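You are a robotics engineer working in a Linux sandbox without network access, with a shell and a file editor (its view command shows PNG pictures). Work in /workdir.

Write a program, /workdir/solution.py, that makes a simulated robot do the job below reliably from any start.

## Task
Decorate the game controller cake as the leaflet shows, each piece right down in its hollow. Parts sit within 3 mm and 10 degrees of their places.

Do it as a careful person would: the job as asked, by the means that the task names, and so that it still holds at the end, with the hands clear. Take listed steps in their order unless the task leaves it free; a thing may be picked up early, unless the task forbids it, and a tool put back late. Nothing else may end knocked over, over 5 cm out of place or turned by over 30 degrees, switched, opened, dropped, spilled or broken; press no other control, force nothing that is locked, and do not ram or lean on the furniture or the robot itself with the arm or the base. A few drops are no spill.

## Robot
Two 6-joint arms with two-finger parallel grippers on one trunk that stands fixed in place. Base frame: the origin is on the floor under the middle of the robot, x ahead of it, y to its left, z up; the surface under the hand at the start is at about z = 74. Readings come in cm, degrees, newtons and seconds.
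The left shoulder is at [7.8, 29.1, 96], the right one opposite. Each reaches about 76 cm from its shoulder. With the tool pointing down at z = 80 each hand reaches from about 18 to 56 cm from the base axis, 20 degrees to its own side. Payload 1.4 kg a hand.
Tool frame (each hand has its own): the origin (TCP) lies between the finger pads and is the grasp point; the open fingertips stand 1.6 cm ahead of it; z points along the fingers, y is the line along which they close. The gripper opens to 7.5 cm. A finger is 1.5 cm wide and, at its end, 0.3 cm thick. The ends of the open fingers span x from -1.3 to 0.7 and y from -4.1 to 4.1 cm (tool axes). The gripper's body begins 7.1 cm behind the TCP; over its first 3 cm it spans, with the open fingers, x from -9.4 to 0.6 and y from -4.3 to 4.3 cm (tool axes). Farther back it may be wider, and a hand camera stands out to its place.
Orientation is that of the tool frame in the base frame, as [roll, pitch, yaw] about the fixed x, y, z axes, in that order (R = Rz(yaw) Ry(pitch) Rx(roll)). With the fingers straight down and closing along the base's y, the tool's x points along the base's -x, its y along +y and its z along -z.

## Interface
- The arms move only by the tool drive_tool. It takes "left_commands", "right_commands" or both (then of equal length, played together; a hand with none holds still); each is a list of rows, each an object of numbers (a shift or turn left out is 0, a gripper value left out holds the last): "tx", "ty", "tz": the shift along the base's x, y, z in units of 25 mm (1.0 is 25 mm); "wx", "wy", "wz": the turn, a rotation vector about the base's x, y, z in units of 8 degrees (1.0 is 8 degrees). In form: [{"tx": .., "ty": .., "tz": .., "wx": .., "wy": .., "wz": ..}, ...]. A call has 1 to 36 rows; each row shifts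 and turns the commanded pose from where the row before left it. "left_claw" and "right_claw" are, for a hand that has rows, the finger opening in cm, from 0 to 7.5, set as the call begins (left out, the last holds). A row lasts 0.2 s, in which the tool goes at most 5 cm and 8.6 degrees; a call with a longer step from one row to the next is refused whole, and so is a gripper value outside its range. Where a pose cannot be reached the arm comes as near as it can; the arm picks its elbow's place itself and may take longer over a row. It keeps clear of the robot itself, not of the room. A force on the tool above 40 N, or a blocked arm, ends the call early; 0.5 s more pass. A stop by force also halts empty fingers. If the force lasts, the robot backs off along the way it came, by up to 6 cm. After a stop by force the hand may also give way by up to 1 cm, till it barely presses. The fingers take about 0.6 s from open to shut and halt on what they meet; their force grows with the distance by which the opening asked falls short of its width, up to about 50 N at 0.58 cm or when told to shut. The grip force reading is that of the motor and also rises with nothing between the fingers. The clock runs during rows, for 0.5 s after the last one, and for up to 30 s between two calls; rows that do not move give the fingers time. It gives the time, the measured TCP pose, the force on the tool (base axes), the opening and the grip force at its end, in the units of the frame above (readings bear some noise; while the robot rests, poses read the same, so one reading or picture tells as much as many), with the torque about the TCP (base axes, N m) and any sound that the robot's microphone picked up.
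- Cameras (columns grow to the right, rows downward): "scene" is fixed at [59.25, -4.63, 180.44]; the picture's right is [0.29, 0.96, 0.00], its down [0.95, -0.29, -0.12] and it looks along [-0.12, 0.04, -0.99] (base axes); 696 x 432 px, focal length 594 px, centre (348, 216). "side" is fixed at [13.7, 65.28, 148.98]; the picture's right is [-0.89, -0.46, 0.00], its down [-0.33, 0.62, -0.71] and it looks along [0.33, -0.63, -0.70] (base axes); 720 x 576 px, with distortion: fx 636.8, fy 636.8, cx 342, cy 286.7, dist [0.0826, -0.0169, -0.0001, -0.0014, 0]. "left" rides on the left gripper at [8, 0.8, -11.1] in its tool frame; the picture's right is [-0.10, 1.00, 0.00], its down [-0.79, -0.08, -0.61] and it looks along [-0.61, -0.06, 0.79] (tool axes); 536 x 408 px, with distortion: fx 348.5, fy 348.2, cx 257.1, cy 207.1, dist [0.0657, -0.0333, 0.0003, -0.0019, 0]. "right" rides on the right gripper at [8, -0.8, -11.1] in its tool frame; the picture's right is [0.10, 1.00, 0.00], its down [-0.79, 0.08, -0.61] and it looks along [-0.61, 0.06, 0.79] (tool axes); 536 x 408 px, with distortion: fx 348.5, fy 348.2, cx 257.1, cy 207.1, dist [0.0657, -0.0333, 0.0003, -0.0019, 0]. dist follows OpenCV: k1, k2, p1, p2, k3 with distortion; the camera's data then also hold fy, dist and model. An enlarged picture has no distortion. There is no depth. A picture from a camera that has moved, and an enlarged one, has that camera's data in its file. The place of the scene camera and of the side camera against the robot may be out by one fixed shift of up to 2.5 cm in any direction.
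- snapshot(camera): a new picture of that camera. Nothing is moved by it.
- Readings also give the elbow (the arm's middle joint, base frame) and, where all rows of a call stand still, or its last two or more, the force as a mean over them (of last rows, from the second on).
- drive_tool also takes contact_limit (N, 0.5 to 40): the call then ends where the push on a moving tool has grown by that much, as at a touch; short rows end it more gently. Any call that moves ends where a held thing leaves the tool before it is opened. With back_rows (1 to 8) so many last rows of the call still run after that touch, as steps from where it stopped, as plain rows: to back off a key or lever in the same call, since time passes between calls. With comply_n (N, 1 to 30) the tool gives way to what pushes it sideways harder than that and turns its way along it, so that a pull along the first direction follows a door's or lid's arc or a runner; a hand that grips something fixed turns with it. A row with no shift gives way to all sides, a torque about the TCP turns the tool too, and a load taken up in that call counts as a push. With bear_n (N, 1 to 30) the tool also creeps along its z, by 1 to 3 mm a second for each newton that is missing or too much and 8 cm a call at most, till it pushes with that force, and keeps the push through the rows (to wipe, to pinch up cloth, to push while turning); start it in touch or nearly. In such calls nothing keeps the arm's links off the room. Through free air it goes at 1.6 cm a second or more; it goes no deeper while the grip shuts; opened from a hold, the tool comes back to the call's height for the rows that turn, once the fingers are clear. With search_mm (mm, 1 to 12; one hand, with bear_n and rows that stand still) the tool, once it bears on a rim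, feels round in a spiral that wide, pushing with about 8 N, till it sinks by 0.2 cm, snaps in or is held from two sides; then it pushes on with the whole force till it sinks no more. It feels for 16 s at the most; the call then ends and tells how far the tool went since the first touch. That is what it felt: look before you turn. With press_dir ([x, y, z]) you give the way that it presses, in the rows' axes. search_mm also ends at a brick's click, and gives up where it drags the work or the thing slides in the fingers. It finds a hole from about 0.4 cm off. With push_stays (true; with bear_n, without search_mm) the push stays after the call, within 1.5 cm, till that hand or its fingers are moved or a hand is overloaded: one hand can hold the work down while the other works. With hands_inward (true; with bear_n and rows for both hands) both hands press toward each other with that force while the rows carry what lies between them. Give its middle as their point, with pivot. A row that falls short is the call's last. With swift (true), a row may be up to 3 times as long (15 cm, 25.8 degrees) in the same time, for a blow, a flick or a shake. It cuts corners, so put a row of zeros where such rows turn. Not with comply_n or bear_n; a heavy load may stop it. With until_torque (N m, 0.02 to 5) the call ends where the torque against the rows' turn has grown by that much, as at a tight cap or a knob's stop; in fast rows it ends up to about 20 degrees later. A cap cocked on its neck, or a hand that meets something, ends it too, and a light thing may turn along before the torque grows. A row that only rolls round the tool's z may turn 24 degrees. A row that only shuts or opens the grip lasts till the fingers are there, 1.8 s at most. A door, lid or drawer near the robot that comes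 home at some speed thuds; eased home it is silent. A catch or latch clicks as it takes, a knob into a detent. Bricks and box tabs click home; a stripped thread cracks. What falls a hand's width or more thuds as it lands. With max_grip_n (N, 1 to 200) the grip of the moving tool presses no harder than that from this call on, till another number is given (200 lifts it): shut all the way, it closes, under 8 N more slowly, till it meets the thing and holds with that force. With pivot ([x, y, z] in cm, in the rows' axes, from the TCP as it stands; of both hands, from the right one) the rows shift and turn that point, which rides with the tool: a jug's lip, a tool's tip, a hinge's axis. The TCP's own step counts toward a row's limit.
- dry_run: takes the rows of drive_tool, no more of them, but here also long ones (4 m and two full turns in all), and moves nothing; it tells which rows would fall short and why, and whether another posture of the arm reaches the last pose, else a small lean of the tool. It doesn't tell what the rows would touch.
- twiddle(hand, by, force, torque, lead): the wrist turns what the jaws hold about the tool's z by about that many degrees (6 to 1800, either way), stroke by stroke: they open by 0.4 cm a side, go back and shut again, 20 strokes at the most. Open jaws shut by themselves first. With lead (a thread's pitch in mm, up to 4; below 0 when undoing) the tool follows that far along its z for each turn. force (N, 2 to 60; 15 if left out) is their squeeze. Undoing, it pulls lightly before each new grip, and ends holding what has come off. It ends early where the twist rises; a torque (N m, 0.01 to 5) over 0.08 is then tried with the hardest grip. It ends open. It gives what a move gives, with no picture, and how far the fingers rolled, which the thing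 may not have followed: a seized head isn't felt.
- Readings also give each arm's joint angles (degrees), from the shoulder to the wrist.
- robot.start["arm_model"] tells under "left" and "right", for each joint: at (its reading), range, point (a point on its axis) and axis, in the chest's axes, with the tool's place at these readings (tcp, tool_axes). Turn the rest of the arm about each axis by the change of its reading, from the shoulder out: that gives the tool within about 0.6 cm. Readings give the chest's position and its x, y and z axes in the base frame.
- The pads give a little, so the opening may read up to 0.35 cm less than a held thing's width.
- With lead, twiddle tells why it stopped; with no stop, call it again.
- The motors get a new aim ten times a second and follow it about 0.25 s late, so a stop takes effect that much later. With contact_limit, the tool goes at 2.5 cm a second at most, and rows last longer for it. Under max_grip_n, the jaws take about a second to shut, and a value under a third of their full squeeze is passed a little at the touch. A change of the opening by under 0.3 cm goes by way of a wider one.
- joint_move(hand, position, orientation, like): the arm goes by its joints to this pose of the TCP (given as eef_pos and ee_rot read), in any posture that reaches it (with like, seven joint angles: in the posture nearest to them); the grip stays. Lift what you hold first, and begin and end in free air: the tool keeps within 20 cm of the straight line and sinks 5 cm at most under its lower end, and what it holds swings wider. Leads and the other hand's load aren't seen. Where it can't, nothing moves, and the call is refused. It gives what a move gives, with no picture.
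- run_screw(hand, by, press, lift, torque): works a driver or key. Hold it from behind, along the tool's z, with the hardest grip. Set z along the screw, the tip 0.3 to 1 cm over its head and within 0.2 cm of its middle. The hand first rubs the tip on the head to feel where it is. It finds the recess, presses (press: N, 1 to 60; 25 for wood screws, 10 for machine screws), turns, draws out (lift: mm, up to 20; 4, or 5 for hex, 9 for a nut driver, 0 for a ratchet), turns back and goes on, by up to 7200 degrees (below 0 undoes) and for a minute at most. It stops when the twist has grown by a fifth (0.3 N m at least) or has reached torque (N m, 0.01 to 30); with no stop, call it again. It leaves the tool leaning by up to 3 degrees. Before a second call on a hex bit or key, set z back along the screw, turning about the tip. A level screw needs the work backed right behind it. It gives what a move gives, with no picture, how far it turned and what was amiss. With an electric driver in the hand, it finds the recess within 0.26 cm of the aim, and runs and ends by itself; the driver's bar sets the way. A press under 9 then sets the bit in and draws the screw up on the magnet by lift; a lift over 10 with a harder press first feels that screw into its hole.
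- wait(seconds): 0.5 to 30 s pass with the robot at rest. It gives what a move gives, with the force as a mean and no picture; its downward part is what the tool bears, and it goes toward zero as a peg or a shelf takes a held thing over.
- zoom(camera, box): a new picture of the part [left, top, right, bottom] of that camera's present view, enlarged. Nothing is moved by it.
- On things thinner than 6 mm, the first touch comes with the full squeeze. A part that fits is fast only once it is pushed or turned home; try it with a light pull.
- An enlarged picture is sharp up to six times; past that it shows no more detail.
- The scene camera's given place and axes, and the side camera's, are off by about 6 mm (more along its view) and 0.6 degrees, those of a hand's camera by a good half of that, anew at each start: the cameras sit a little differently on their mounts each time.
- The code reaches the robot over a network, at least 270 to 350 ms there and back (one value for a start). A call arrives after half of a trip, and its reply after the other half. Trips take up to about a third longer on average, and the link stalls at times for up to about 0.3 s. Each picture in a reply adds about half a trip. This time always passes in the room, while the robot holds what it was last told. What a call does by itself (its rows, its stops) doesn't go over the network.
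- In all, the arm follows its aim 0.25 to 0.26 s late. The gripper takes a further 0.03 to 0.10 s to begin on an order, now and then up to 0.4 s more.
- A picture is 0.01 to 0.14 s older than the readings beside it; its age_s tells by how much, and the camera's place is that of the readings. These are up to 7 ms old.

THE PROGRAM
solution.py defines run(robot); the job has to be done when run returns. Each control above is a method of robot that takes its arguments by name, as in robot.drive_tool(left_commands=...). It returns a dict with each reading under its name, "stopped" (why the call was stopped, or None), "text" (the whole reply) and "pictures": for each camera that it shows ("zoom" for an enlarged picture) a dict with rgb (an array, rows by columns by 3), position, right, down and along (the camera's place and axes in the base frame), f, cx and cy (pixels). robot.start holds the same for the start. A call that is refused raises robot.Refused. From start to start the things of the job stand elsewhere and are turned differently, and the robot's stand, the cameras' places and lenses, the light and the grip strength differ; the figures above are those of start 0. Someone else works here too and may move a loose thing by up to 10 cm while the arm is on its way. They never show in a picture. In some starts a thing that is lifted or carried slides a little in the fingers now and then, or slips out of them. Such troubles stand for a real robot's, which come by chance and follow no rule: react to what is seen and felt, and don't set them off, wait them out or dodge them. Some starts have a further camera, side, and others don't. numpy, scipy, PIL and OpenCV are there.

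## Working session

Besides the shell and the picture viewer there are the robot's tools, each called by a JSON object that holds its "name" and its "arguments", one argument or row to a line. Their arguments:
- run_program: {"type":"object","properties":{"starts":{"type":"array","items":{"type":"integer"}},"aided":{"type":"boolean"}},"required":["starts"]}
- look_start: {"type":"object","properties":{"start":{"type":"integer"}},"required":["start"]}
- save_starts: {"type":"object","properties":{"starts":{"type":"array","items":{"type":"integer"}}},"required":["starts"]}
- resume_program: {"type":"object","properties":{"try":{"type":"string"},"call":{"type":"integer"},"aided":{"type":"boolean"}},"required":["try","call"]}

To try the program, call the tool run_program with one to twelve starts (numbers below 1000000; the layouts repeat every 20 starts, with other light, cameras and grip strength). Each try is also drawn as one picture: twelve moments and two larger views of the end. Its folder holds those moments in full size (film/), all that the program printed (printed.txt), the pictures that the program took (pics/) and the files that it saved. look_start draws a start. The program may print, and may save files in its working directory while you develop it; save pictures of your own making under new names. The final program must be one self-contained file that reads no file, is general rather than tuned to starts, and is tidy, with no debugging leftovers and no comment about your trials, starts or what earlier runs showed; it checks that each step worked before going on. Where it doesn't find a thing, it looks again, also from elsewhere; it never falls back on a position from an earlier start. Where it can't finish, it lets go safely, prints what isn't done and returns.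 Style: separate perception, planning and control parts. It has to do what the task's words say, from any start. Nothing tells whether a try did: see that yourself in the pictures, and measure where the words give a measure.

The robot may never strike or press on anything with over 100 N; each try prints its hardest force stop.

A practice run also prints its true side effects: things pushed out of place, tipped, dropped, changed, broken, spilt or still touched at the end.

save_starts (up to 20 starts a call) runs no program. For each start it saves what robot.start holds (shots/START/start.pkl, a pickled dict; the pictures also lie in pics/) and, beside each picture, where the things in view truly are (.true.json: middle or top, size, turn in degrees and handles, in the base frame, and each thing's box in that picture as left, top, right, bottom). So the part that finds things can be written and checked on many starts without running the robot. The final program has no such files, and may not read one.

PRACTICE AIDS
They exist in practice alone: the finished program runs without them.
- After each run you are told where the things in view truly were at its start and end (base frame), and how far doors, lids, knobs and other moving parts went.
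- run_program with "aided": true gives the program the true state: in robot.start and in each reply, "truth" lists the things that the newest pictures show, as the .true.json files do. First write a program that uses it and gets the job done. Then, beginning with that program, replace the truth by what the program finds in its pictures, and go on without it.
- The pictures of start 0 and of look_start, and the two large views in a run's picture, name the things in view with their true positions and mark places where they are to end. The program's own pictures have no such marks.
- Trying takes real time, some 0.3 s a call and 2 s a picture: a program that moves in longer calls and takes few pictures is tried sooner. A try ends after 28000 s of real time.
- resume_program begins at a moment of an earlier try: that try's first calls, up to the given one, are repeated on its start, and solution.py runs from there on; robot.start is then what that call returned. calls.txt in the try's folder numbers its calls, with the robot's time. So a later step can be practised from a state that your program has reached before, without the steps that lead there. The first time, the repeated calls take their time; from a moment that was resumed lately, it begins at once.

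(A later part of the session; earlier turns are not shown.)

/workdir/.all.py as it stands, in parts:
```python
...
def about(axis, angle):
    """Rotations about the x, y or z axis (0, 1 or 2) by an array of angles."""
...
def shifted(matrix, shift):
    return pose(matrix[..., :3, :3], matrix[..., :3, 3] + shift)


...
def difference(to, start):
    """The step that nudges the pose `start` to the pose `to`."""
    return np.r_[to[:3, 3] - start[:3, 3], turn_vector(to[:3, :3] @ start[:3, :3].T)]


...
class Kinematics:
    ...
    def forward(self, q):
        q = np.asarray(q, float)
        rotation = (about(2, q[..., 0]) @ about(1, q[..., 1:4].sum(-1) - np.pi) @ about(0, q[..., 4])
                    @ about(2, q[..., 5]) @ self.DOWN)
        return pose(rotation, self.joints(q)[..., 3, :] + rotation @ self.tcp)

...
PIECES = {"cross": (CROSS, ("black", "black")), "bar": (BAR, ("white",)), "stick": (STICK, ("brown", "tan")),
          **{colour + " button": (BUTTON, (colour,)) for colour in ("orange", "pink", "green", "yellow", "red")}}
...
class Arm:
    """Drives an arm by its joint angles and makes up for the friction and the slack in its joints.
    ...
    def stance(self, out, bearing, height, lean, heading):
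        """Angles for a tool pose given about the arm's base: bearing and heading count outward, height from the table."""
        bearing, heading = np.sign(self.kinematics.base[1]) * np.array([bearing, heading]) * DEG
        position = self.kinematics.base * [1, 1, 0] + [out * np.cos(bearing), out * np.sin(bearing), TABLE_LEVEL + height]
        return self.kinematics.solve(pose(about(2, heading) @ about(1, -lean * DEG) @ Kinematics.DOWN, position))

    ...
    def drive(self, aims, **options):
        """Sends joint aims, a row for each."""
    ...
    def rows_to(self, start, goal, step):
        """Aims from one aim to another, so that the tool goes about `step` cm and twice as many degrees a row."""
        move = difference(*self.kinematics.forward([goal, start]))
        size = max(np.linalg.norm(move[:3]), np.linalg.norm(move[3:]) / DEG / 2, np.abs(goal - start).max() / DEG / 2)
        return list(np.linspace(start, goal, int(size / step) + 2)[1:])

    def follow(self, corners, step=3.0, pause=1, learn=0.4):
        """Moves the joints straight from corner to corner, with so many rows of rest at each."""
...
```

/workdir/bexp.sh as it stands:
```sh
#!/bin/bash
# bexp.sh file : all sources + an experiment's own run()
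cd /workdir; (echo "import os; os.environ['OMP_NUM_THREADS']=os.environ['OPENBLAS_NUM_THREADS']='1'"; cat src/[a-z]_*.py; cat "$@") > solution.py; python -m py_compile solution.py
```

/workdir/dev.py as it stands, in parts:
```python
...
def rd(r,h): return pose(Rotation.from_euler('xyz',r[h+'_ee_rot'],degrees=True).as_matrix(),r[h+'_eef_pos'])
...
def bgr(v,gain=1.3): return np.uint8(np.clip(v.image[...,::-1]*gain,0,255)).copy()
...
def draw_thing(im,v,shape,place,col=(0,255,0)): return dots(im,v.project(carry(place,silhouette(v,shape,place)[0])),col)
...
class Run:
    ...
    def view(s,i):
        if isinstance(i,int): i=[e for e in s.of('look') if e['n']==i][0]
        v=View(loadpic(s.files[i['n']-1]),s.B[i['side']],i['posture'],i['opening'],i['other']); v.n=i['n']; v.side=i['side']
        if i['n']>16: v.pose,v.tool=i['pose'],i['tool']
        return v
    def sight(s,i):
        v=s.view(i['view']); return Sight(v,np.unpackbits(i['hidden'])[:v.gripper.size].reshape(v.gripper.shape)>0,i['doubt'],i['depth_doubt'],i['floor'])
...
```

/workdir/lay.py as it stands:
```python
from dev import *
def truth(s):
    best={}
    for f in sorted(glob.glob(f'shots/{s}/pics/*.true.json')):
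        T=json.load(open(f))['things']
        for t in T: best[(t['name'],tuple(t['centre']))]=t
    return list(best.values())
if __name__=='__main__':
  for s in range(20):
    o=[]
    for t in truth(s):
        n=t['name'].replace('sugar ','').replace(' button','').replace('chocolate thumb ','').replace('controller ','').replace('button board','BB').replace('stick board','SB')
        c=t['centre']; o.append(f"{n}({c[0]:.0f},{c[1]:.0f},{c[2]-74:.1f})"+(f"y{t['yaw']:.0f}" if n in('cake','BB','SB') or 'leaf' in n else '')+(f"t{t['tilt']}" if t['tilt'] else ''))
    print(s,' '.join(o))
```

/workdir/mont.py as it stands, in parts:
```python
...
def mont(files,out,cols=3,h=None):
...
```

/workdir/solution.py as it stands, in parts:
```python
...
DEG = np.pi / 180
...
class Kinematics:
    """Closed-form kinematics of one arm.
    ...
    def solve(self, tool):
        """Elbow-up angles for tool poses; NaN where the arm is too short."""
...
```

```bash
cd /workdir && ls runs/00[3-6]*/log.pkl; cat > t20.py <<'E'
from dev import *
L=pickle.load(open(sys.argv[1],'rb')); st=L[0][2]
K=Kinematics(st['arm_model']['left'],np.array(st['chest position']))
np.set_printoptions(formatter={'float':lambda x:'%6.2f'%x})
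for n,k,r,ex in L[1:]:
    if ex['tag'] in('still','down','up'):
        q=K.solve(rd(r,'left')); print(ex['tag'][0],ex['cmd']['left'][1:4]/DEG,q[1:4]/DEG,(q-ex['cmd']['left'])/DEG,np.array(r['left_joint angles'])[[1,3,4]])
E
for d in runs/003* runs/004* runs/005_start0; do grep -c "'still'" $d/solution.py; done; python t20.py runs/004_start0/log.pkl | head -62
```

```text
runs/004_start0/log.pkl
runs/005_start0/log.pkl
runs/006_start0/log.pkl
0
0
0Traceback (most recent call last):
  File "/workdir/t20.py", line 3, in <module>
    K=Kinematics(st['arm_model']['left'],np.array(st['chest position']))
                 ~~^^^^^^^^^^^^^
KeyError: 'arm_model'
```

```bash
cd /workdir && cat > exp/e11.py <<'E'
import pickle
LOG=[]
def run(robot):
    arms=[Arm(robot,s) for s in('left','right')]; l,r=arms; l.other,r.other=r,l; rng=np.random.default_rng(0)
    for a in arms: a.follow([a.home],learn=0)
    a=l
    def go(tag,aims):
        a.drive(list(aims)); LOG.append((tag,np.array(aims),a.read.copy()))
    q0=a.stance(46,-20,18,25,-20); a.follow([q0],learn=0)
    w=(a.LAGS[1]-a.LAGS[0])/2
    for i in range(6):
        for s in(1,-1): go('cycle',[q0+s*(w+.5*DEG)]*3)
    for i in range(4): go('still',[a.aim])
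    for j in (1,2,3):
        go('reset',[q0-w-DEG]*3+[q0]); e=np.eye(6)[j]*DEG
        for k in list(range(1,13))+list(range(11,-13,-1)): go('stair%d'%j,[q0+e*k*.2])
    for i in range(16):
        t=q0+rng.normal(size=6)*.6*DEG; rows=[]
        for k,amp in enumerate(np.linspace(1.35,.4,14)): rows+=[t+(-1)**k*amp*w*np.array([1,1,-1,1,1,1])]*2
        go('anneal2',rows+[t])
    for i in range(16):
        t=q0+rng.normal(size=6)*.6*DEG; rows=[]
        for k,amp in enumerate(np.linspace(1.7,.5,20)): rows+=[t+(-1)**k*amp*w*np.array([1,1,-1,1,1,1])*.8]
        go('anneal1',rows+[t])
    pickle.dump((LOG,q0),open('log.pkl','wb'))
E
./bexp.sh exp/e11.py
```

```text
(no output)
```

{"name": "run_program", "arguments": {
  "starts": [10],
  "aided": true
}}

```text
start 10: the program crashed; ended at 12 s after 5 calls; force stops 0; side effects: none; picture: runs/018_start10/film.png
truly, at the start (base frame, cm): controller cake middle [51.7, 2.3, 77.0], turned -85.0 degrees; pink sugar button middle [37.3, -18.3, 75.0], turned -141.0 degrees; green sugar button middle [36.1, -23.1, 75.0], turned 118.0 degrees; yellow sugar button middle [63.6, -32.3, 75.0], turned 5.0 degrees; orange sugar button middle [36.4, -3.5, 75.0], turned -151.0 degrees; sugar cross middle [43.9, 32.9, 75.9], turned 80.0 degrees; sugar bar middle [54.2, 35.2, 75.9], turned 95.0 degrees; chocolate thumb stick middle [61.8, 37.8, 76.4], turned -74.0 degrees; sugar bar middle [37.0, 22.4, 74.9], turned -137.0 degrees; chocolate thumb stick middle [63.0, 26.1, 76.4], turned -34.0 degrees; red sugar button middle [46.5, -30.5, 75.9], turned 90.0 degrees; button board middle [51.5, -26.5, 74.5], turned -90.0 degrees; stick board middle [51.5, 29.5, 75.4], turned -90.0 degrees
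truly, at the end (base frame, cm): controller cake middle [51.7, 2.3, 77.0], turned -85.0 degrees; pink sugar button middle [37.3, -18.3, 75.0], turned -141.0 degrees; green sugar button middle [36.1, -23.1, 75.0], turned 118.0 degrees; yellow sugar button middle [63.6, -32.3, 75.0], turned 5.0 degrees; orange sugar button middle [36.4, -3.5, 75.0], turned -151.0 degrees; sugar cross middle [43.9, 32.9, 75.9], turned 80.0 degrees; sugar bar middle [54.2, 35.2, 75.9], turned 95.0 degrees; chocolate thumb stick middle [61.8, 37.8, 76.4], turned -74.0 degrees; sugar bar middle [37.0, 22.4, 74.9], turned -137.0 degrees; chocolate thumb stick middle [63.0, 26.1, 76.4], turned -34.0 degrees; stick board middle [51.5, 29.5, 75.4], turned -90.0 degrees; red sugar button middle [46.5, -30.5, 75.9], turned 90.0 degrees; cake leaflet middle [77.0, -2.9, 87.3], turned -89.0 degrees; button board middle [51.5, -26.5, 74.5], turned -90.0 degrees
Traceback (most recent call last):
  File "solution.py", line 1924, in run
    for s in(1,-1): go('cycle',[q0+s*(w+.5*DEG)]*3)
                    ~~^^^^^^^^^^^^^^^^^^^^^^^^^^^^^
  File "solution.py", line 1920, in go
    a.drive(list(aims)); LOG.append((tag,np.array(aims),a.read.copy()))
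    ~~~~~~~^^^^^^^^^^^^
  File "solution.py", line 1480, in drive
    reply = self.robot.drive_tool(**{self.side + "_commands": rows}, **options)
Refused: row 1 steps farther than a row can; nothing moved
```

```bash
cd /workdir && python - <<'E'
s=open('exp/e11.py').read()
s=s.replace("a.drive(list(aims));","a.drive([x for p,q in zip([a.aim]+list(aims),aims) for x in a.rows_to(p,q,4.2)]);")
open('exp/e11.py','w').write(s)
E
./bexp.sh exp/e11.py; cat > t20.py <<'E'
from dev import *
L,q0=pickle.load(open(sys.argv[1]+'/log.pkl','rb'))
np.set_printoptions(formatter={'float':lambda x:'%6.2f'%x})
print(q0/DEG)
for tag in dict.fromkeys(t for t,_,_ in L):
    E=[(a,q) for t,a,q in L if t==tag]
    if tag.startswith('stair'):
        j=int(tag[-1]); print(tag,' '.join('%.2f'%((q-q0)[j]/DEG) for a,q in E)); print('   others sd',np.std([q for a,q in E],0)/DEG)
    elif tag.startswith('anneal'): d=np.array([q-a[-1] for a,q in E])/DEG; print(tag,d.mean(0),d.std(0))
    else:
        for a,q in E: print(tag,(q-q0)/DEG)
E
```

```text
(no output)
```

{"name": "run_program", "arguments": {
  "starts": [10],
  "aided": true
}}

```text
start 10: the program ran to its end; ended at 338 s after 162 calls; force stops 0; side effects: none; picture: runs/019_start10/film.png
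truly, at the start (base frame, cm): controller cake middle [51.7, 2.3, 77.0], turned -85.0 degrees; pink sugar button middle [37.3, -18.3, 75.0], turned -141.0 degrees; green sugar button middle [36.1, -23.1, 75.0], turned 118.0 degrees; yellow sugar button middle [63.6, -32.3, 75.0], turned 5.0 degrees; orange sugar button middle [36.4, -3.5, 75.0], turned -151.0 degrees; sugar cross middle [43.9, 32.9, 75.9], turned 80.0 degrees; sugar bar middle [54.2, 35.2, 75.9], turned 95.0 degrees; chocolate thumb stick middle [61.8, 37.8, 76.4], turned -74.0 degrees; sugar bar middle [37.0, 22.4, 74.9], turned -137.0 degrees; chocolate thumb stick middle [63.0, 26.1, 76.4], turned -34.0 degrees; red sugar button middle [46.5, -30.5, 75.9], turned 90.0 degrees; button board middle [51.5, -26.5, 74.5], turned -90.0 degrees; stick board middle [51.5, 29.5, 75.4], turned -90.0 degrees
truly, at the end (base frame, cm): controller cake middle [51.7, 2.3, 77.0], turned -85.0 degrees; pink sugar button middle [37.3, -18.3, 75.0], turned -141.0 degrees; green sugar button middle [36.1, -23.1, 75.0], turned 118.0 degrees; yellow sugar button middle [63.6, -32.3, 75.0], turned 5.0 degrees; orange sugar button middle [36.4, -3.5, 75.0], turned -151.0 degrees; sugar cross middle [43.9, 32.9, 75.9], turned 80.0 degrees; sugar bar middle [54.2, 35.2, 75.9], turned 95.0 degrees; chocolate thumb stick middle [61.8, 37.8, 76.4], turned -74.0 degrees; sugar bar middle [37.0, 22.4, 74.9], turned -137.0 degrees; chocolate thumb stick middle [63.0, 26.1, 76.4], turned -34.0 degrees; stick board middle [51.5, 29.5, 75.4], turned -90.0 degrees; red sugar button middle [46.5, -30.5, 75.9], turned 90.0 degrees; cake leaflet middle [77.0, -2.9, 87.3], turned -89.0 degrees; button board middle [51.5, -26.5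, 74.5], turned -90.0 degrees
```

```bash
cd /workdir && python t20.py runs/019_start10
```

```text
[-20.00  29.09  82.48  43.43  -0.00  -0.00]
cycle [  0.74   0.63   1.21   0.56   0.37   0.89]
cycle [ -0.63  -0.32  -0.99  -0.59  -0.55  -0.69]
cycle [  0.93   0.78   1.09   0.73   0.60   0.72]
cycle [ -0.67  -0.73  -0.26  -0.91  -0.33  -0.65]
cycle [  1.06   0.93   1.33   0.44   0.37   0.41]
cycle [ -0.51  -0.62   0.22  -1.39  -0.55  -0.88]
cycle [  0.88   0.96   1.25   0.19   0.44   0.57]
cycle [ -0.64  -0.55  -0.13  -1.42  -0.54  -0.85]
cycle [  0.68   0.99   1.02   0.39   0.59   0.94]
cycle [ -0.90  -0.43  -0.46  -0.91  -0.41  -0.62]
cycle [  0.79   0.27   2.01   0.12   0.47   0.66]
cycle [ -0.81  -1.28   0.34  -1.16  -0.46  -0.70]
still [ -0.82  -1.25   0.26  -1.11  -0.45  -0.69]
still [ -0.82  -1.32   0.34  -1.22  -0.50  -0.78]
still [ -0.79  -1.30   0.26  -1.16  -0.52  -0.81]
still [ -0.80  -1.39   0.38  -1.29  -0.51  -0.80]
reset [ -0.64  -1.24  -0.21  -1.25  -0.59  -0.94]
reset [ -0.08  -0.88   0.03  -1.55  -0.86  -1.09]
reset [ -0.35  -0.78  -1.17  -1.05  -0.64  -1.02]
stair1 -1.27 -1.22 -0.81 -0.81 -0.79 -0.05 -0.02 0.20 0.31 0.30 0.91 1.05 1.04 0.98 1.00 0.99 1.02 1.04 0.98 0.97 1.01 1.02 0.99 0.97 0.97 0.95 0.88 0.86 0.85 0.15 0.13 -0.06 -0.18 -0.49 -0.66 -0.82
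   others sd [  0.07   0.75   0.22   0.42   0.05   0.04]
stair2 0.06 0.15 0.45 0.43 0.82 0.71 1.39 1.36 1.38 1.63 1.79 2.28 2.20 2.19 2.32 2.37 2.30 2.00 2.10 1.99 2.02 1.42 1.45 1.32 0.91 0.91 0.92 0.33 0.22 -0.10 -0.32 -0.14 -0.74 -0.77 -0.73 -1.32
   others sd [  0.08   0.05   1.03   0.31   0.12   0.17]
stair3 -0.78 -0.83 -0.73 -0.67 -0.51 0.15 -0.01 0.84 0.90 1.14 1.10 1.19 1.40 1.62 1.51 1.66 1.63 1.50 1.47 1.29 1.20 1.01 0.80 0.44 0.46 0.11 0.11 -0.02 -0.25 -0.48 -0.63 -0.96 -1.16 -1.31 -1.87 -1.89
   others sd [  0.06   0.07   0.15   1.04   0.09   0.11]
anneal2 [ -0.02   0.14   0.56  -0.38   0.04  -0.06] [  0.05   0.17   0.20   0.11   0.07   0.08]
anneal1 [ -0.06   0.14   0.67  -0.38   0.10   0.04] [  0.18   0.46   0.28   0.17   0.29   0.26]
```

```bash
cd /workdir && cat >> t20.py <<'E'
st=Run('runs/016_start10').start; K=Kinematics(st['arm_model']['left'],np.array(st['chest position']))
Rr=about(2,q0[0])
for tag in('anneal2','anneal1'):
    d=np.array([difference(K.forward(q),K.forward(a[-1])) for t,a,q in L if t==tag]); print(tag,(d[:,:3]@Rr).std(0)*10,(d[:,3:]@Rr).std(0)/DEG)
for s in(0,1):
    d=np.array([difference(K.forward(q),K.forward(a[-1])) for t,a,q in L if t=='cycle'])[s::2]; print('cycle',(d[:,:3]@Rr).std(0)*10,(d[:,3:]@Rr).std(0)/DEG)
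print(np.array([difference(K.forward(q0+DEG*e),K.forward(q0))[:3]@Rr*10 for e in np.eye(6)]).T)
print(np.array([(q-a[-1])/DEG for t,a,q in L if t=='anneal2']))
E
python t20.py runs/019_start10 | tail -24
```

```text
anneal1 [ -0.06   0.14   0.67  -0.38   0.10   0.04] [  0.18   0.46   0.28   0.17   0.29   0.26]
anneal2 [  0.71   0.31   1.44] [  0.06   0.18   0.07]
anneal1 [  1.56   1.77   3.84] [  0.23   0.55   0.43]
cycle [  1.02   1.04   0.96] [  0.08   0.12   0.10]
cycle [  1.09   1.00   1.37] [  0.05   0.12   0.09]
[[ -0.07  -0.76  -4.77  -4.13  -0.01   0.01]
 [  8.03  -0.00  -0.00  -0.00   2.90  -0.77]
 [  0.00  -7.67  -5.40  -1.04   0.02   0.00]]
[[  0.00  -0.20   0.38  -0.35  -0.03  -0.11]
 [ -0.00   0.37   0.58  -0.54  -0.10  -0.19]
 [  0.00   0.12   0.59  -0.49   0.03   0.00]
 [  0.04   0.22   0.41  -0.30   0.01  -0.19]
 [  0.06   0.24   0.24  -0.24   0.02  -0.04]
 [ -0.02  -0.06   0.58  -0.42   0.02  -0.10]
 [ -0.11   0.12   0.51  -0.33   0.10   0.11]
 [  0.04   0.34   0.85  -0.62  -0.07  -0.03]
 [ -0.04   0.17   0.87  -0.42   0.11  -0.16]
 [ -0.07   0.16   0.58  -0.35   0.03  -0.02]
 [ -0.01   0.26   0.31  -0.31   0.01  -0.06]
 [  0.03   0.31   0.39  -0.25   0.04  -0.03]
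 [ -0.01   0.13   0.42  -0.18   0.11  -0.10]
 [ -0.03   0.18   0.66  -0.48   0.11  -0.08]
 [ -0.09  -0.22   0.91  -0.40   0.17  -0.04]
 [ -0.06   0.10   0.76  -0.39   0.15   0.04]]
```

```bash
cd /workdir && cat mont.py; cat > t21.py <<'E'
from dev import *
# t21.py run n... : draws the events that end at these picture numbers
R=Run(sys.argv[1]); ims=[]
for n in map(int,sys.argv[2:]):
    for k,e in R.events:
        if k=='locate' and e['views'][-1]['n']==n:
            for i in e['views']:
                v=R.view(i); im=draw_thing(bgr(v),v,PIECES[e['name']][0],e['place']); cv2.putText(im,str(v.n),(5,20),0,.7,(0,0,255),2); ims.append(im)
        if k=='refit' and e['sights'][-1]['view']['n']==n:
            for i,d in zip(e['sights'],e['drifts']):
                s=R.sight(i); v=s.view; im=bgr(v); im[s.hidden]=im[s.hidden]*.8+np.array([0,0,50])
                draw_thing(im,v,PIECES[e['name']][0],e['start'],(255,0,0)); draw_thing(im,v,PIECES[e['name']][0],shifted(e['place'],d)); cv2.putText(im,str(v.n)+e['by'],(5,20),0,.7,(0,0,255),2); ims.append(im)
mont(ims,3)
E
cp -r runs/016_start10 data/r16; python t21.py data/r16 20 58 64 70
```

```text
import sys,cv2,numpy as np
def mont(files,out,cols=3,h=None):
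    a=[cv2.imread(f) if isinstance(f,str) else f for f in files]
    if h: a=[cv2.resize(x,(int(x.shape[1]*h/x.shape[0]),h),interpolation=cv2.INTER_AREA) for x in a]
    H=max(x.shape[0] for x in a);W=max(x.shape[1] for x in a)
    b=[]
    for x,f in zip(a,files):
        x=cv2.copyMakeBorder(x,0,H-x.shape[0],0,W-x.shape[1],0)
        if isinstance(f,str): cv2.putText(x,f.split('/')[-1][:-4],(4,14),0,.5,(0,255,255),1)
        b.append(x)
    while len(b)%cols:b.append(b[0]*0)
    cv2.imwrite(out,np.vstack([np.hstack(b[j:j+cols]) for j in range(0,len(b),cols)]))
if __name__=='__main__':
    mont(sys.argv[3:],'view/a.png',int(sys.argv[1]),int(sys.argv[2]))Traceback (most recent call last):
  File "/workdir/t21.py", line 13, in <module>
    mont(ims,3)
    ~~~~^^^^^^^
  File "/workdir/mont.py", line 12, in mont
    cv2.imwrite(out,np.vstack([np.hstack(b[j:j+cols]) for j in range(0,len(b),cols)]))
    ~~~~~~~~~~~^^^^^^^^^^^^^^^^^^^^^^^^^^^^^^^^^^^^^^^^^^^^^^^^^^^^^^^^^^^^^^^^^^^^^^^
cv2.error: OpenCV(4.12.0) :-1: error: (-5:Bad argument) in function 'imwrite'
> Overload resolution failed:
>  - Expected 'filename' to be a str or path-like object
>  - Expected 'filename' to be a str or path-like object
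```

View /workdir/view/a.png

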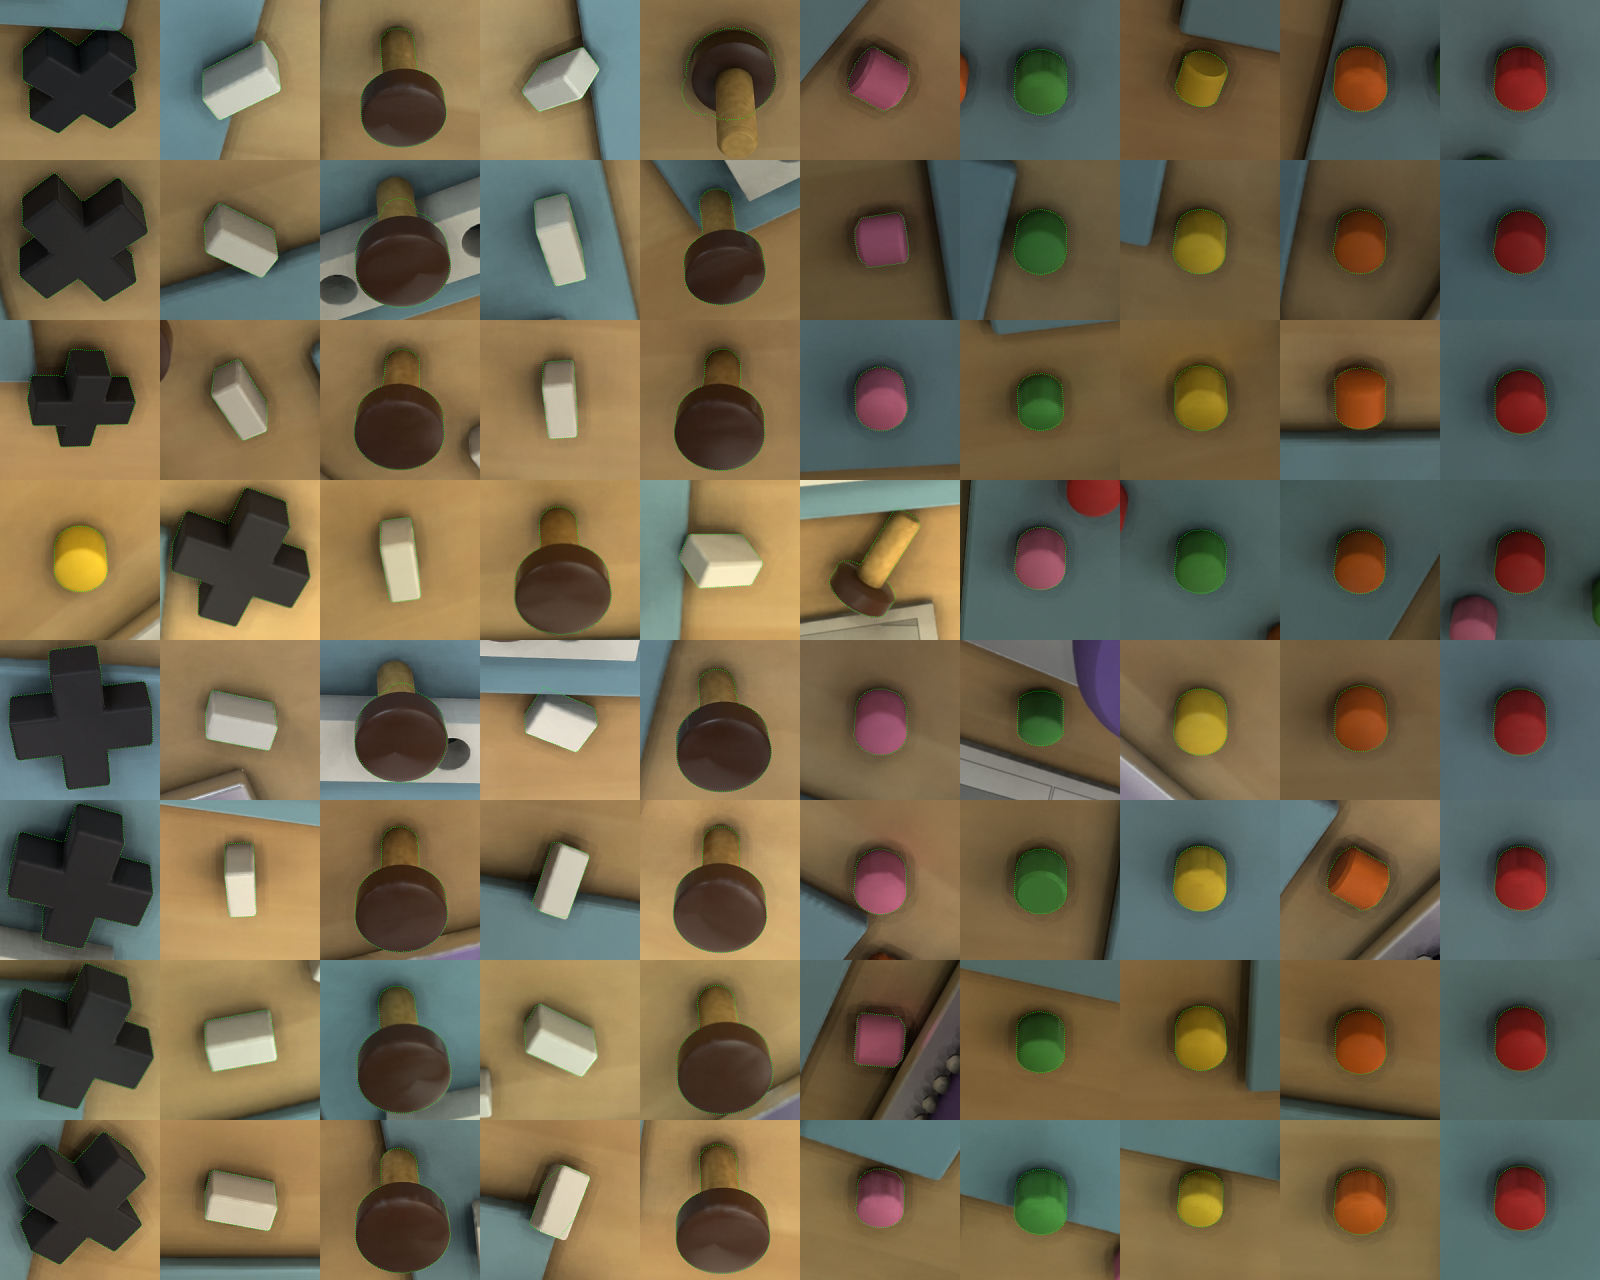

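```bash
cd /workdir && sed -i "s|^mont(ims,3)|mont(ims,'view/a.png',3,330)|" t21.py && python t21.py data/r16 20 58 64 70 && sed -n '/^\[5[6-9]\]/,$p' data/r16/printed.txt | cut -c1-140 | head -40
```

```text
[56]   anchor right [-0.01  0.03  0.  ] 0.86 183
[56] verify bar [-0.01  0.08  0.23] [ 0.15 -2.28 -0.05] [0.88 0.79] 59
[56] ===== bar t 561 cpu 76
[57] refit pick [ 0.04 -0.17  0.01] [0.22 0.26 0.56] s [0.84] 160
[57]   trim [0.15 0.05 0.  ] -> [ 0.08 -0.14  0.03] 3
[57] shut left 2.54 lean 37
[58] refit check_hold [-0.06 -0.01 -0.11] [-0.62  0.05  0.2 ] s [0.48] 88
[58] dest (array([25.  ,  9.5 , 74.53]), 'tilt 90', False, 'bend 108')
[59] refit check_hold [ 0.07 -0.14 -0.28] [9.17 5.08 0.03] s [0.94] 90
[59]   pressed [-0.13  0.16 -0.63]
[61] locate bar [25.62  8.61 74.67] tilt 90 s[0.95 0.92] n261 el [60, 26]
[62] refit pick [-0.22  0.28  0.09] [-0.14  0.02 -0.17] s [0.96] 160
[62]   trim [-0.15  0.19 -0.14] -> [-0.06  0.09 -0.08] 3
[62] shut left 2.53 lean -30
[63] refit check_hold [ 0.04 -0.1   0.07] [-0.06  0.    0.42] s [0.92] 102
[63] dest (array([30.75, -9.5 , 74.91]), 'tilt 13', False, 'bend 111')
[64] refit check_hold [-0.    0.01 -0.  ] [-0.12  0.12  0.05] s [0.51] 103
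[64]   pressed [-0.17  0.11 -0.3 ]
[66] locate bar [31.38 -8.97 74.92] tilt 0 s[0.72 0.78] n260 el [61, 34]
[67] refit pick [-0.43 -0.25  0.01] [-1.02 -0.04  0.23] s [0.95] 160
[67]   trim [ 0.01 -0.01 -0.04] -> [ 0.01 -0.01 -0.04] 0
[67] shut left 2.54 lean 31
[68] refit check_hold [-0.   -0.03  0.1 ] [-0.36 -0.13 -0.3 ] s [0.89] 114
[68] dest (array([53.93,  2.17, 80.28]), 'tilt 0', True, 'bend 44')
[69]   anchor left [-0.09 -0.41 -0.13] 0.93 284
[70]   anchor right [ 0.07  0.08 -0.15] 0.95 341
[70] refit measure [-0.   -0.11  0.02] [0.41 0.11 0.12] s [0.27 0.8 ] 135
bar: the bar doesn't show clearly in the fingers
[70] end t 738 cpu 94
```

View /workdir/view/a.png

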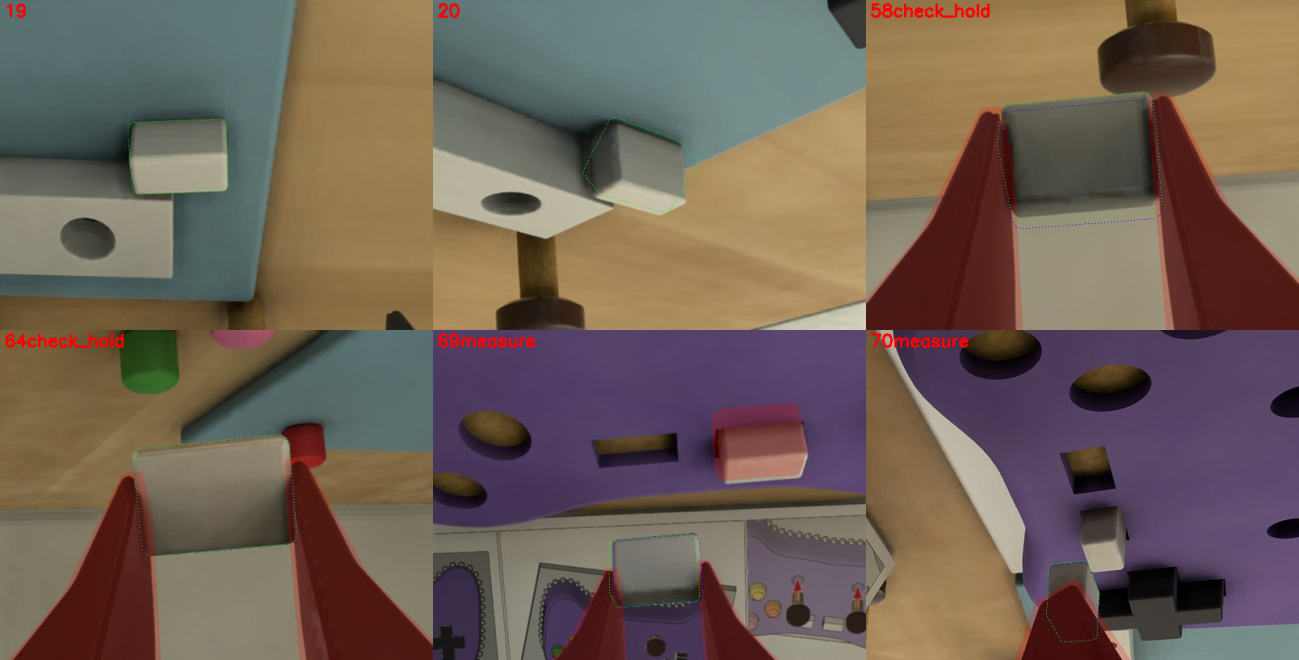

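```bash
cd /workdir && python - <<'E'
import json,glob,cv2
from mont import mont
for s in range(20):
    p=json.load(open(f'shots/{s}/pics/000_scene.json')); print(s,[round(x) for x in p['position']],[round(x,2) for x in p['along']],round(p['f']),end=' | ')
mont([f'shots/{s}/pics/000_scene.png' for s in (1,4,9,13,17,19)],'view/a.png',3,300)
E
python lay.py | cut -c1-330
```

```text
0 [59, -5, 180] [-0.12, 0.04, -0.99] 594 | 1 [58, -14, 218] [-0.09, 0.14, -0.99] 532 | 2 [47, 11, 185] [-0.09, -0.17, -0.98] 407 | 3 [8, 35, 214] [0.26, -0.17, -0.95] 577 | 4 [8, 7, 181] [0.35, 0.01, -0.94] 591 | 5 [22, 16, 182] [0.26, -0.16, -0.95] 561 | 6 [3, 17, 208] [0.37, -0.15, -0.92] 594 | 7 [18, 4, 180] [0.26, -0.1, -0.96] 541 | 8 [10, 94, 107] [0.42, -0.88, -0.23] 594 | 9 [8, 1, 180] [0.35, 0.01, -0.94] 547 | 10 [72, -2, 177] [-0.3, 0.09, -0.95] 520 | 11 [26, -10, 184] [0.18, 0.13, -0.97] 577 | 12 [15, 8, 181] [0.3, -0.13, -0.94] 530 | 13 [10, 3, 179] [0.34, 0.02, -0.94] 576 | 14 [57, 1, 182] [-0.13, 0.07, -0.99] 457 | 15 [5, -18, 212] [0.26, 0.2, -0.94] 594 | 16 [15, -23, 177] [0.29, 0.27, -0.92] 467 | 17 [53, -2, 218] [-0.03, -0.01, -1.0] 594 | 18 [71, 6, 208] [-0.2, -0.05, -0.98] 594 | 19 [17, 28, 178] [0.29, -0.22, -0.93] 505 | 0 cake(52,2,3.0)y-88 pink(48,-16,1.0)t90 green(64,-21,1.0) yellow(58,-37,1.0) orange(38,-27,1.0) cross(44,39,1.9) bar(38,26,0.9) stick(51,27,3.4) bar(36,31,0.9) stick(36,15,2.4) red(46,-30,1.9) SB(52,31,1.4)y-90 BB(52,-26,0.5)y-90
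1 cake(53,2,3.0)y89 pink(59,-34,1.9) green(54,-18,1.9) yellow(52,-23,1.9) orange(63,-31,1.0) cross(38,38,1.5)t14 bar(54,42,0.9) stick(52,36,3.4) bar(52,22,1.9) stick(65,31,2.4) red(46,-30,1.9) SB(50,30,1.4)y-91 BB(52,-26,0.5)y-90
2 cake(53,-2,3.0)y-88 pink(48,-22,1.0)t90 green(38,0,1.0) yellow(42,-26,1.9) orange(53,-44,1.0) cross(43,37,0.9) bar(43,26,1.9) stick(62,29,2.4) bar(54,19,1.9) stick(62,18,2.4) red(46,-36,1.9) BB(52,-32,0.5)y-90 folded blue t-shirt(49,72,3.1) SB(52,24,1.4)y-90 folded navy t-shirt(50,72,1.0)
3 cake(47,4,3.0)y-178 pink(52,-12,1.9) green(38,-10,1.0) yellow(55,-27,1.0) orange(60,-26,1.0) cross(53,53,0.9) bar(45,49,0.9) stick(36,30,2.4) bar(36,20,0.9) stick(62,22,2.4) red(46,-20,1.9) BB(52,-16,0.5)y-90 SB(52,35,1.4)y-88
4 cake(46,-10,3.0)y172 pink(56,-47,1.0)t90 green(45,-26,1.0) yellow(60,-26,1.0) orange(53,-25,1.0) cross(45,32,0.9) bar(40,25,0.9) stick(54,20,3.4) bar(51,26,1.9) stick(58,12,3.4) red(46,-40,1.9) BB(52,-36,0.5)y-90 folded blue t-shirt(49,67,3.1) folded navy t-shirt(50,68,1.0)
5 cake(47,5,3.0)y-91 pink(63,-15,1.0) green(60,-20,1.9) yellow(63,-24,1.0) orange(55,-35,1.0) cross(49,44,1.6)t17 bar(39,34,0.9) stick(53,26,3.4) bar(41,42,1.4)t31 stick(57,46,2.4) red(46,-26,1.9) BB(52,-22,0.5)y-90 SB(52,34,1.4)y-90
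6 cake(52,-5,3.0)y-87 pink(40,-32,1.0) green(36,-18,1.0) yellow(50,-26,1.9) orange(63,-25,1.0) cross(55,36,0.9) bar(40,26,0.6)t90 stick(46,35,2.4) bar(39,-5,0.9) stick(36,8,2.4) red(46,-36,1.9) BB(52,-32,0.5)y-90 SB(52,24,1.4)y-90
7 cake(53,1,3.0)y-91 pink(50,-22,1.9) green(36,-1,1.0) yellow(64,-29,1.0) orange(56,-39,1.0) cross(44,38,1.9) bar(38,3,0.9) stick(52,32,3.4) bar(59,23,1.9) stick(64,30,2.4) red(46,-30,1.9) BB(52,-26,0.5)y-90 SB(53,30,1.4)y-86
8 cake(52,7,3.0)y-91 pink(38,-21,1.0) green(37,-6,1.0) yellow(60,-30,1.9) orange(62,-20,1.0) cross(47,46,0.9) bar(37,6,0.9) stick(37,26,2.4) bar(60,37,1.9) stick(52,37,3.4) red(46,-26,1.9) BB(52,-22,0.5)y-90 SB(52,34,1.4)y-90
9 cake(40,14,3.0)y172 pink(46,-6,1.0)t90 green(52,-20,1.9) yellow(63,-24,1.0)t90 orange(53,-24,1.9) cross(64,47,0.9) bar(48,48,1.9) stick(57,51,2.4) bar(46,30,1.4)t30 stick(35,35,2.4)t180 red(46,-20,1.9) SB(52,40,1.4)y-90 BB(52,-16,0.5)y-90
10 cake(52,2,3.0)y-85 pink(37,-18,1.0) green(36,-23,1.0) yellow(64,-32,1.0) orange(36,-4,1.0) cross(44,33,1.9) bar(54,35,1.9) stick(62,38,2.4) bar(37,22,0.9) stick(63,26,2.4) red(46,-30,1.9) BB(52,-26,0.5)y-90 SB(52,30,1.4)y-90
11 cake(52,-8,3.0)y-90 pink(43,-40,1.9) green(60,-32,1.9) yellow(64,-40,1.0) orange(56,-26,1.0)t90 cross(64,29,0.9) bar(36,7,0.9) stick(39,20,2.4) bar(53,30,0.6)t90 stick(46,11,3.4) red(46,-40,1.9) folded blue t-shirt(49,67,3.1) folded navy t-shirt(50,68,1.0) BB(52,-36,0.5)y-90 SB(52,20,1.4)y-90
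12 cake(52,-8,3.0)y-93 pink(56,-48,1.0) green(59,-43,1.9) yellow(61,-47,1.0) orange(53,-31,1.9) cross(49,32,0.9) bar(36,-16,0.9) stick(48,16,3.4) bar(41,20,1.4)t34 stick(37,11,2.4) SB(52,20,1.4)y-90 red(46,-40,1.9) folded blue t-shirt(49,67,3.1) folded navy t-shirt(50,68,1.0) BB(52,-36,0.5)y-90
13 cake(42,-7,3.0)y14 pink(58,-32,1.9) green(66,-38,1.0) yellow(58,-44,1.0) orange(41,-29,1.0)t90 cross(68,38,1.4)t13 bar(51,13,0.9) stick(45,12,2.4) bar(42,34,0.9) stick(39,28,2.4) red(48,-36,1.9) BB(53,-32,0.5)y-89 folded blue t-shirt(49,72,3.1) folded navy t-shirt(50,72,1.0) SB(58,26,1.4)y-84
14 cake(52,1,3.0)y-87 pink(62,-35,1.0) green(54,-18,1.9) yellow(55,-33,1.9) orange(43,-27,1.9) cross(61,31,1.8)t24 bar(50,41,0.9) stick(56,41,2.4) bar(36,22,0.9) stick(36,16,2.4) red(46,-30,1.9) BB(52,-26,0.5)y-90 SB(52,30,1.4)y-90
15 cake(52,0,3.0)y-88 pink(51,-32,1.9) green(49,-26,1.9) yellow(37,6,1.0) orange(52,-21,1.9) cross(44,39,0.9) bar(35,21,0.9) stick(37,32,2.4) bar(55,38,1.3)t28 stick(64,30,1.2)t76 red(47,-31,1.9) BB(53,-27,0.5)y-93 SB(52,28,1.4)y-92 folded blue t-shirt(49,77,3.1) folded navy t-shirt(50,78,1.0)
16 cake(42,1,3.0)y-80 pink(61,-38,1.0) green(59,-20,1.9) yellow(41,-21,1.0) orange(56,-34,1.9) cross(48,42,0.9) bar(64,29,0.9) stick(39,27,2.4) bar(56,41,0.6)t90 stick(45,23,3.4) red(46,-30,1.9) BB(52,-26,0.5)y-90 SB(52,30,1.4)y-90 folded blue t-shirt(49,77,3.1) folded navy t-shirt(50,78,1.0)
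17 cake(52,6,3.0)y-90 pink(39,-16,1.0) green(65,-3,1.0) yellow(38,1,1.0) orange(56,-35,1.0) cross(43,36,1.9) bar(38,23,0.9) stick(54,35,3.4) bar(62,37,0.6)t90 stick(51,46,2.4) red(49,-25,1.9) BB(54,-21,0.5)y-89 SB(51,35,1.4)y-95
18 cake(52,2,3.0)y-88 pink(58,-26,1.9) green(60,-20,1.9) yellow(38,2,1.0) orange(53,-29,1.9) cross(37,33,0.9) bar(56,22,1.9) stick(36,11,2.4) bar(38,23,0.9) stick(62,29,2.4) red(46,-30,1.9) BB(52,-26,0.5)y-90 SB(51,30,1.4)y-88
19 cake(52,12,3.0)y-90 pink(40,-11,1.0) green(56,-29,0.9)t180 yellow(52,-16,1.9) orange(44,-7,1.0)t90 cross(52,42,1.9) bar(65,41,0.9) stick(36,22,2.4) bar(41,38,1.4)t31 stick(43,52,2.4) red(48,-22,1.9) SB(52,39,1.4)y-92 BB(52,-17,0.5)y-86
```

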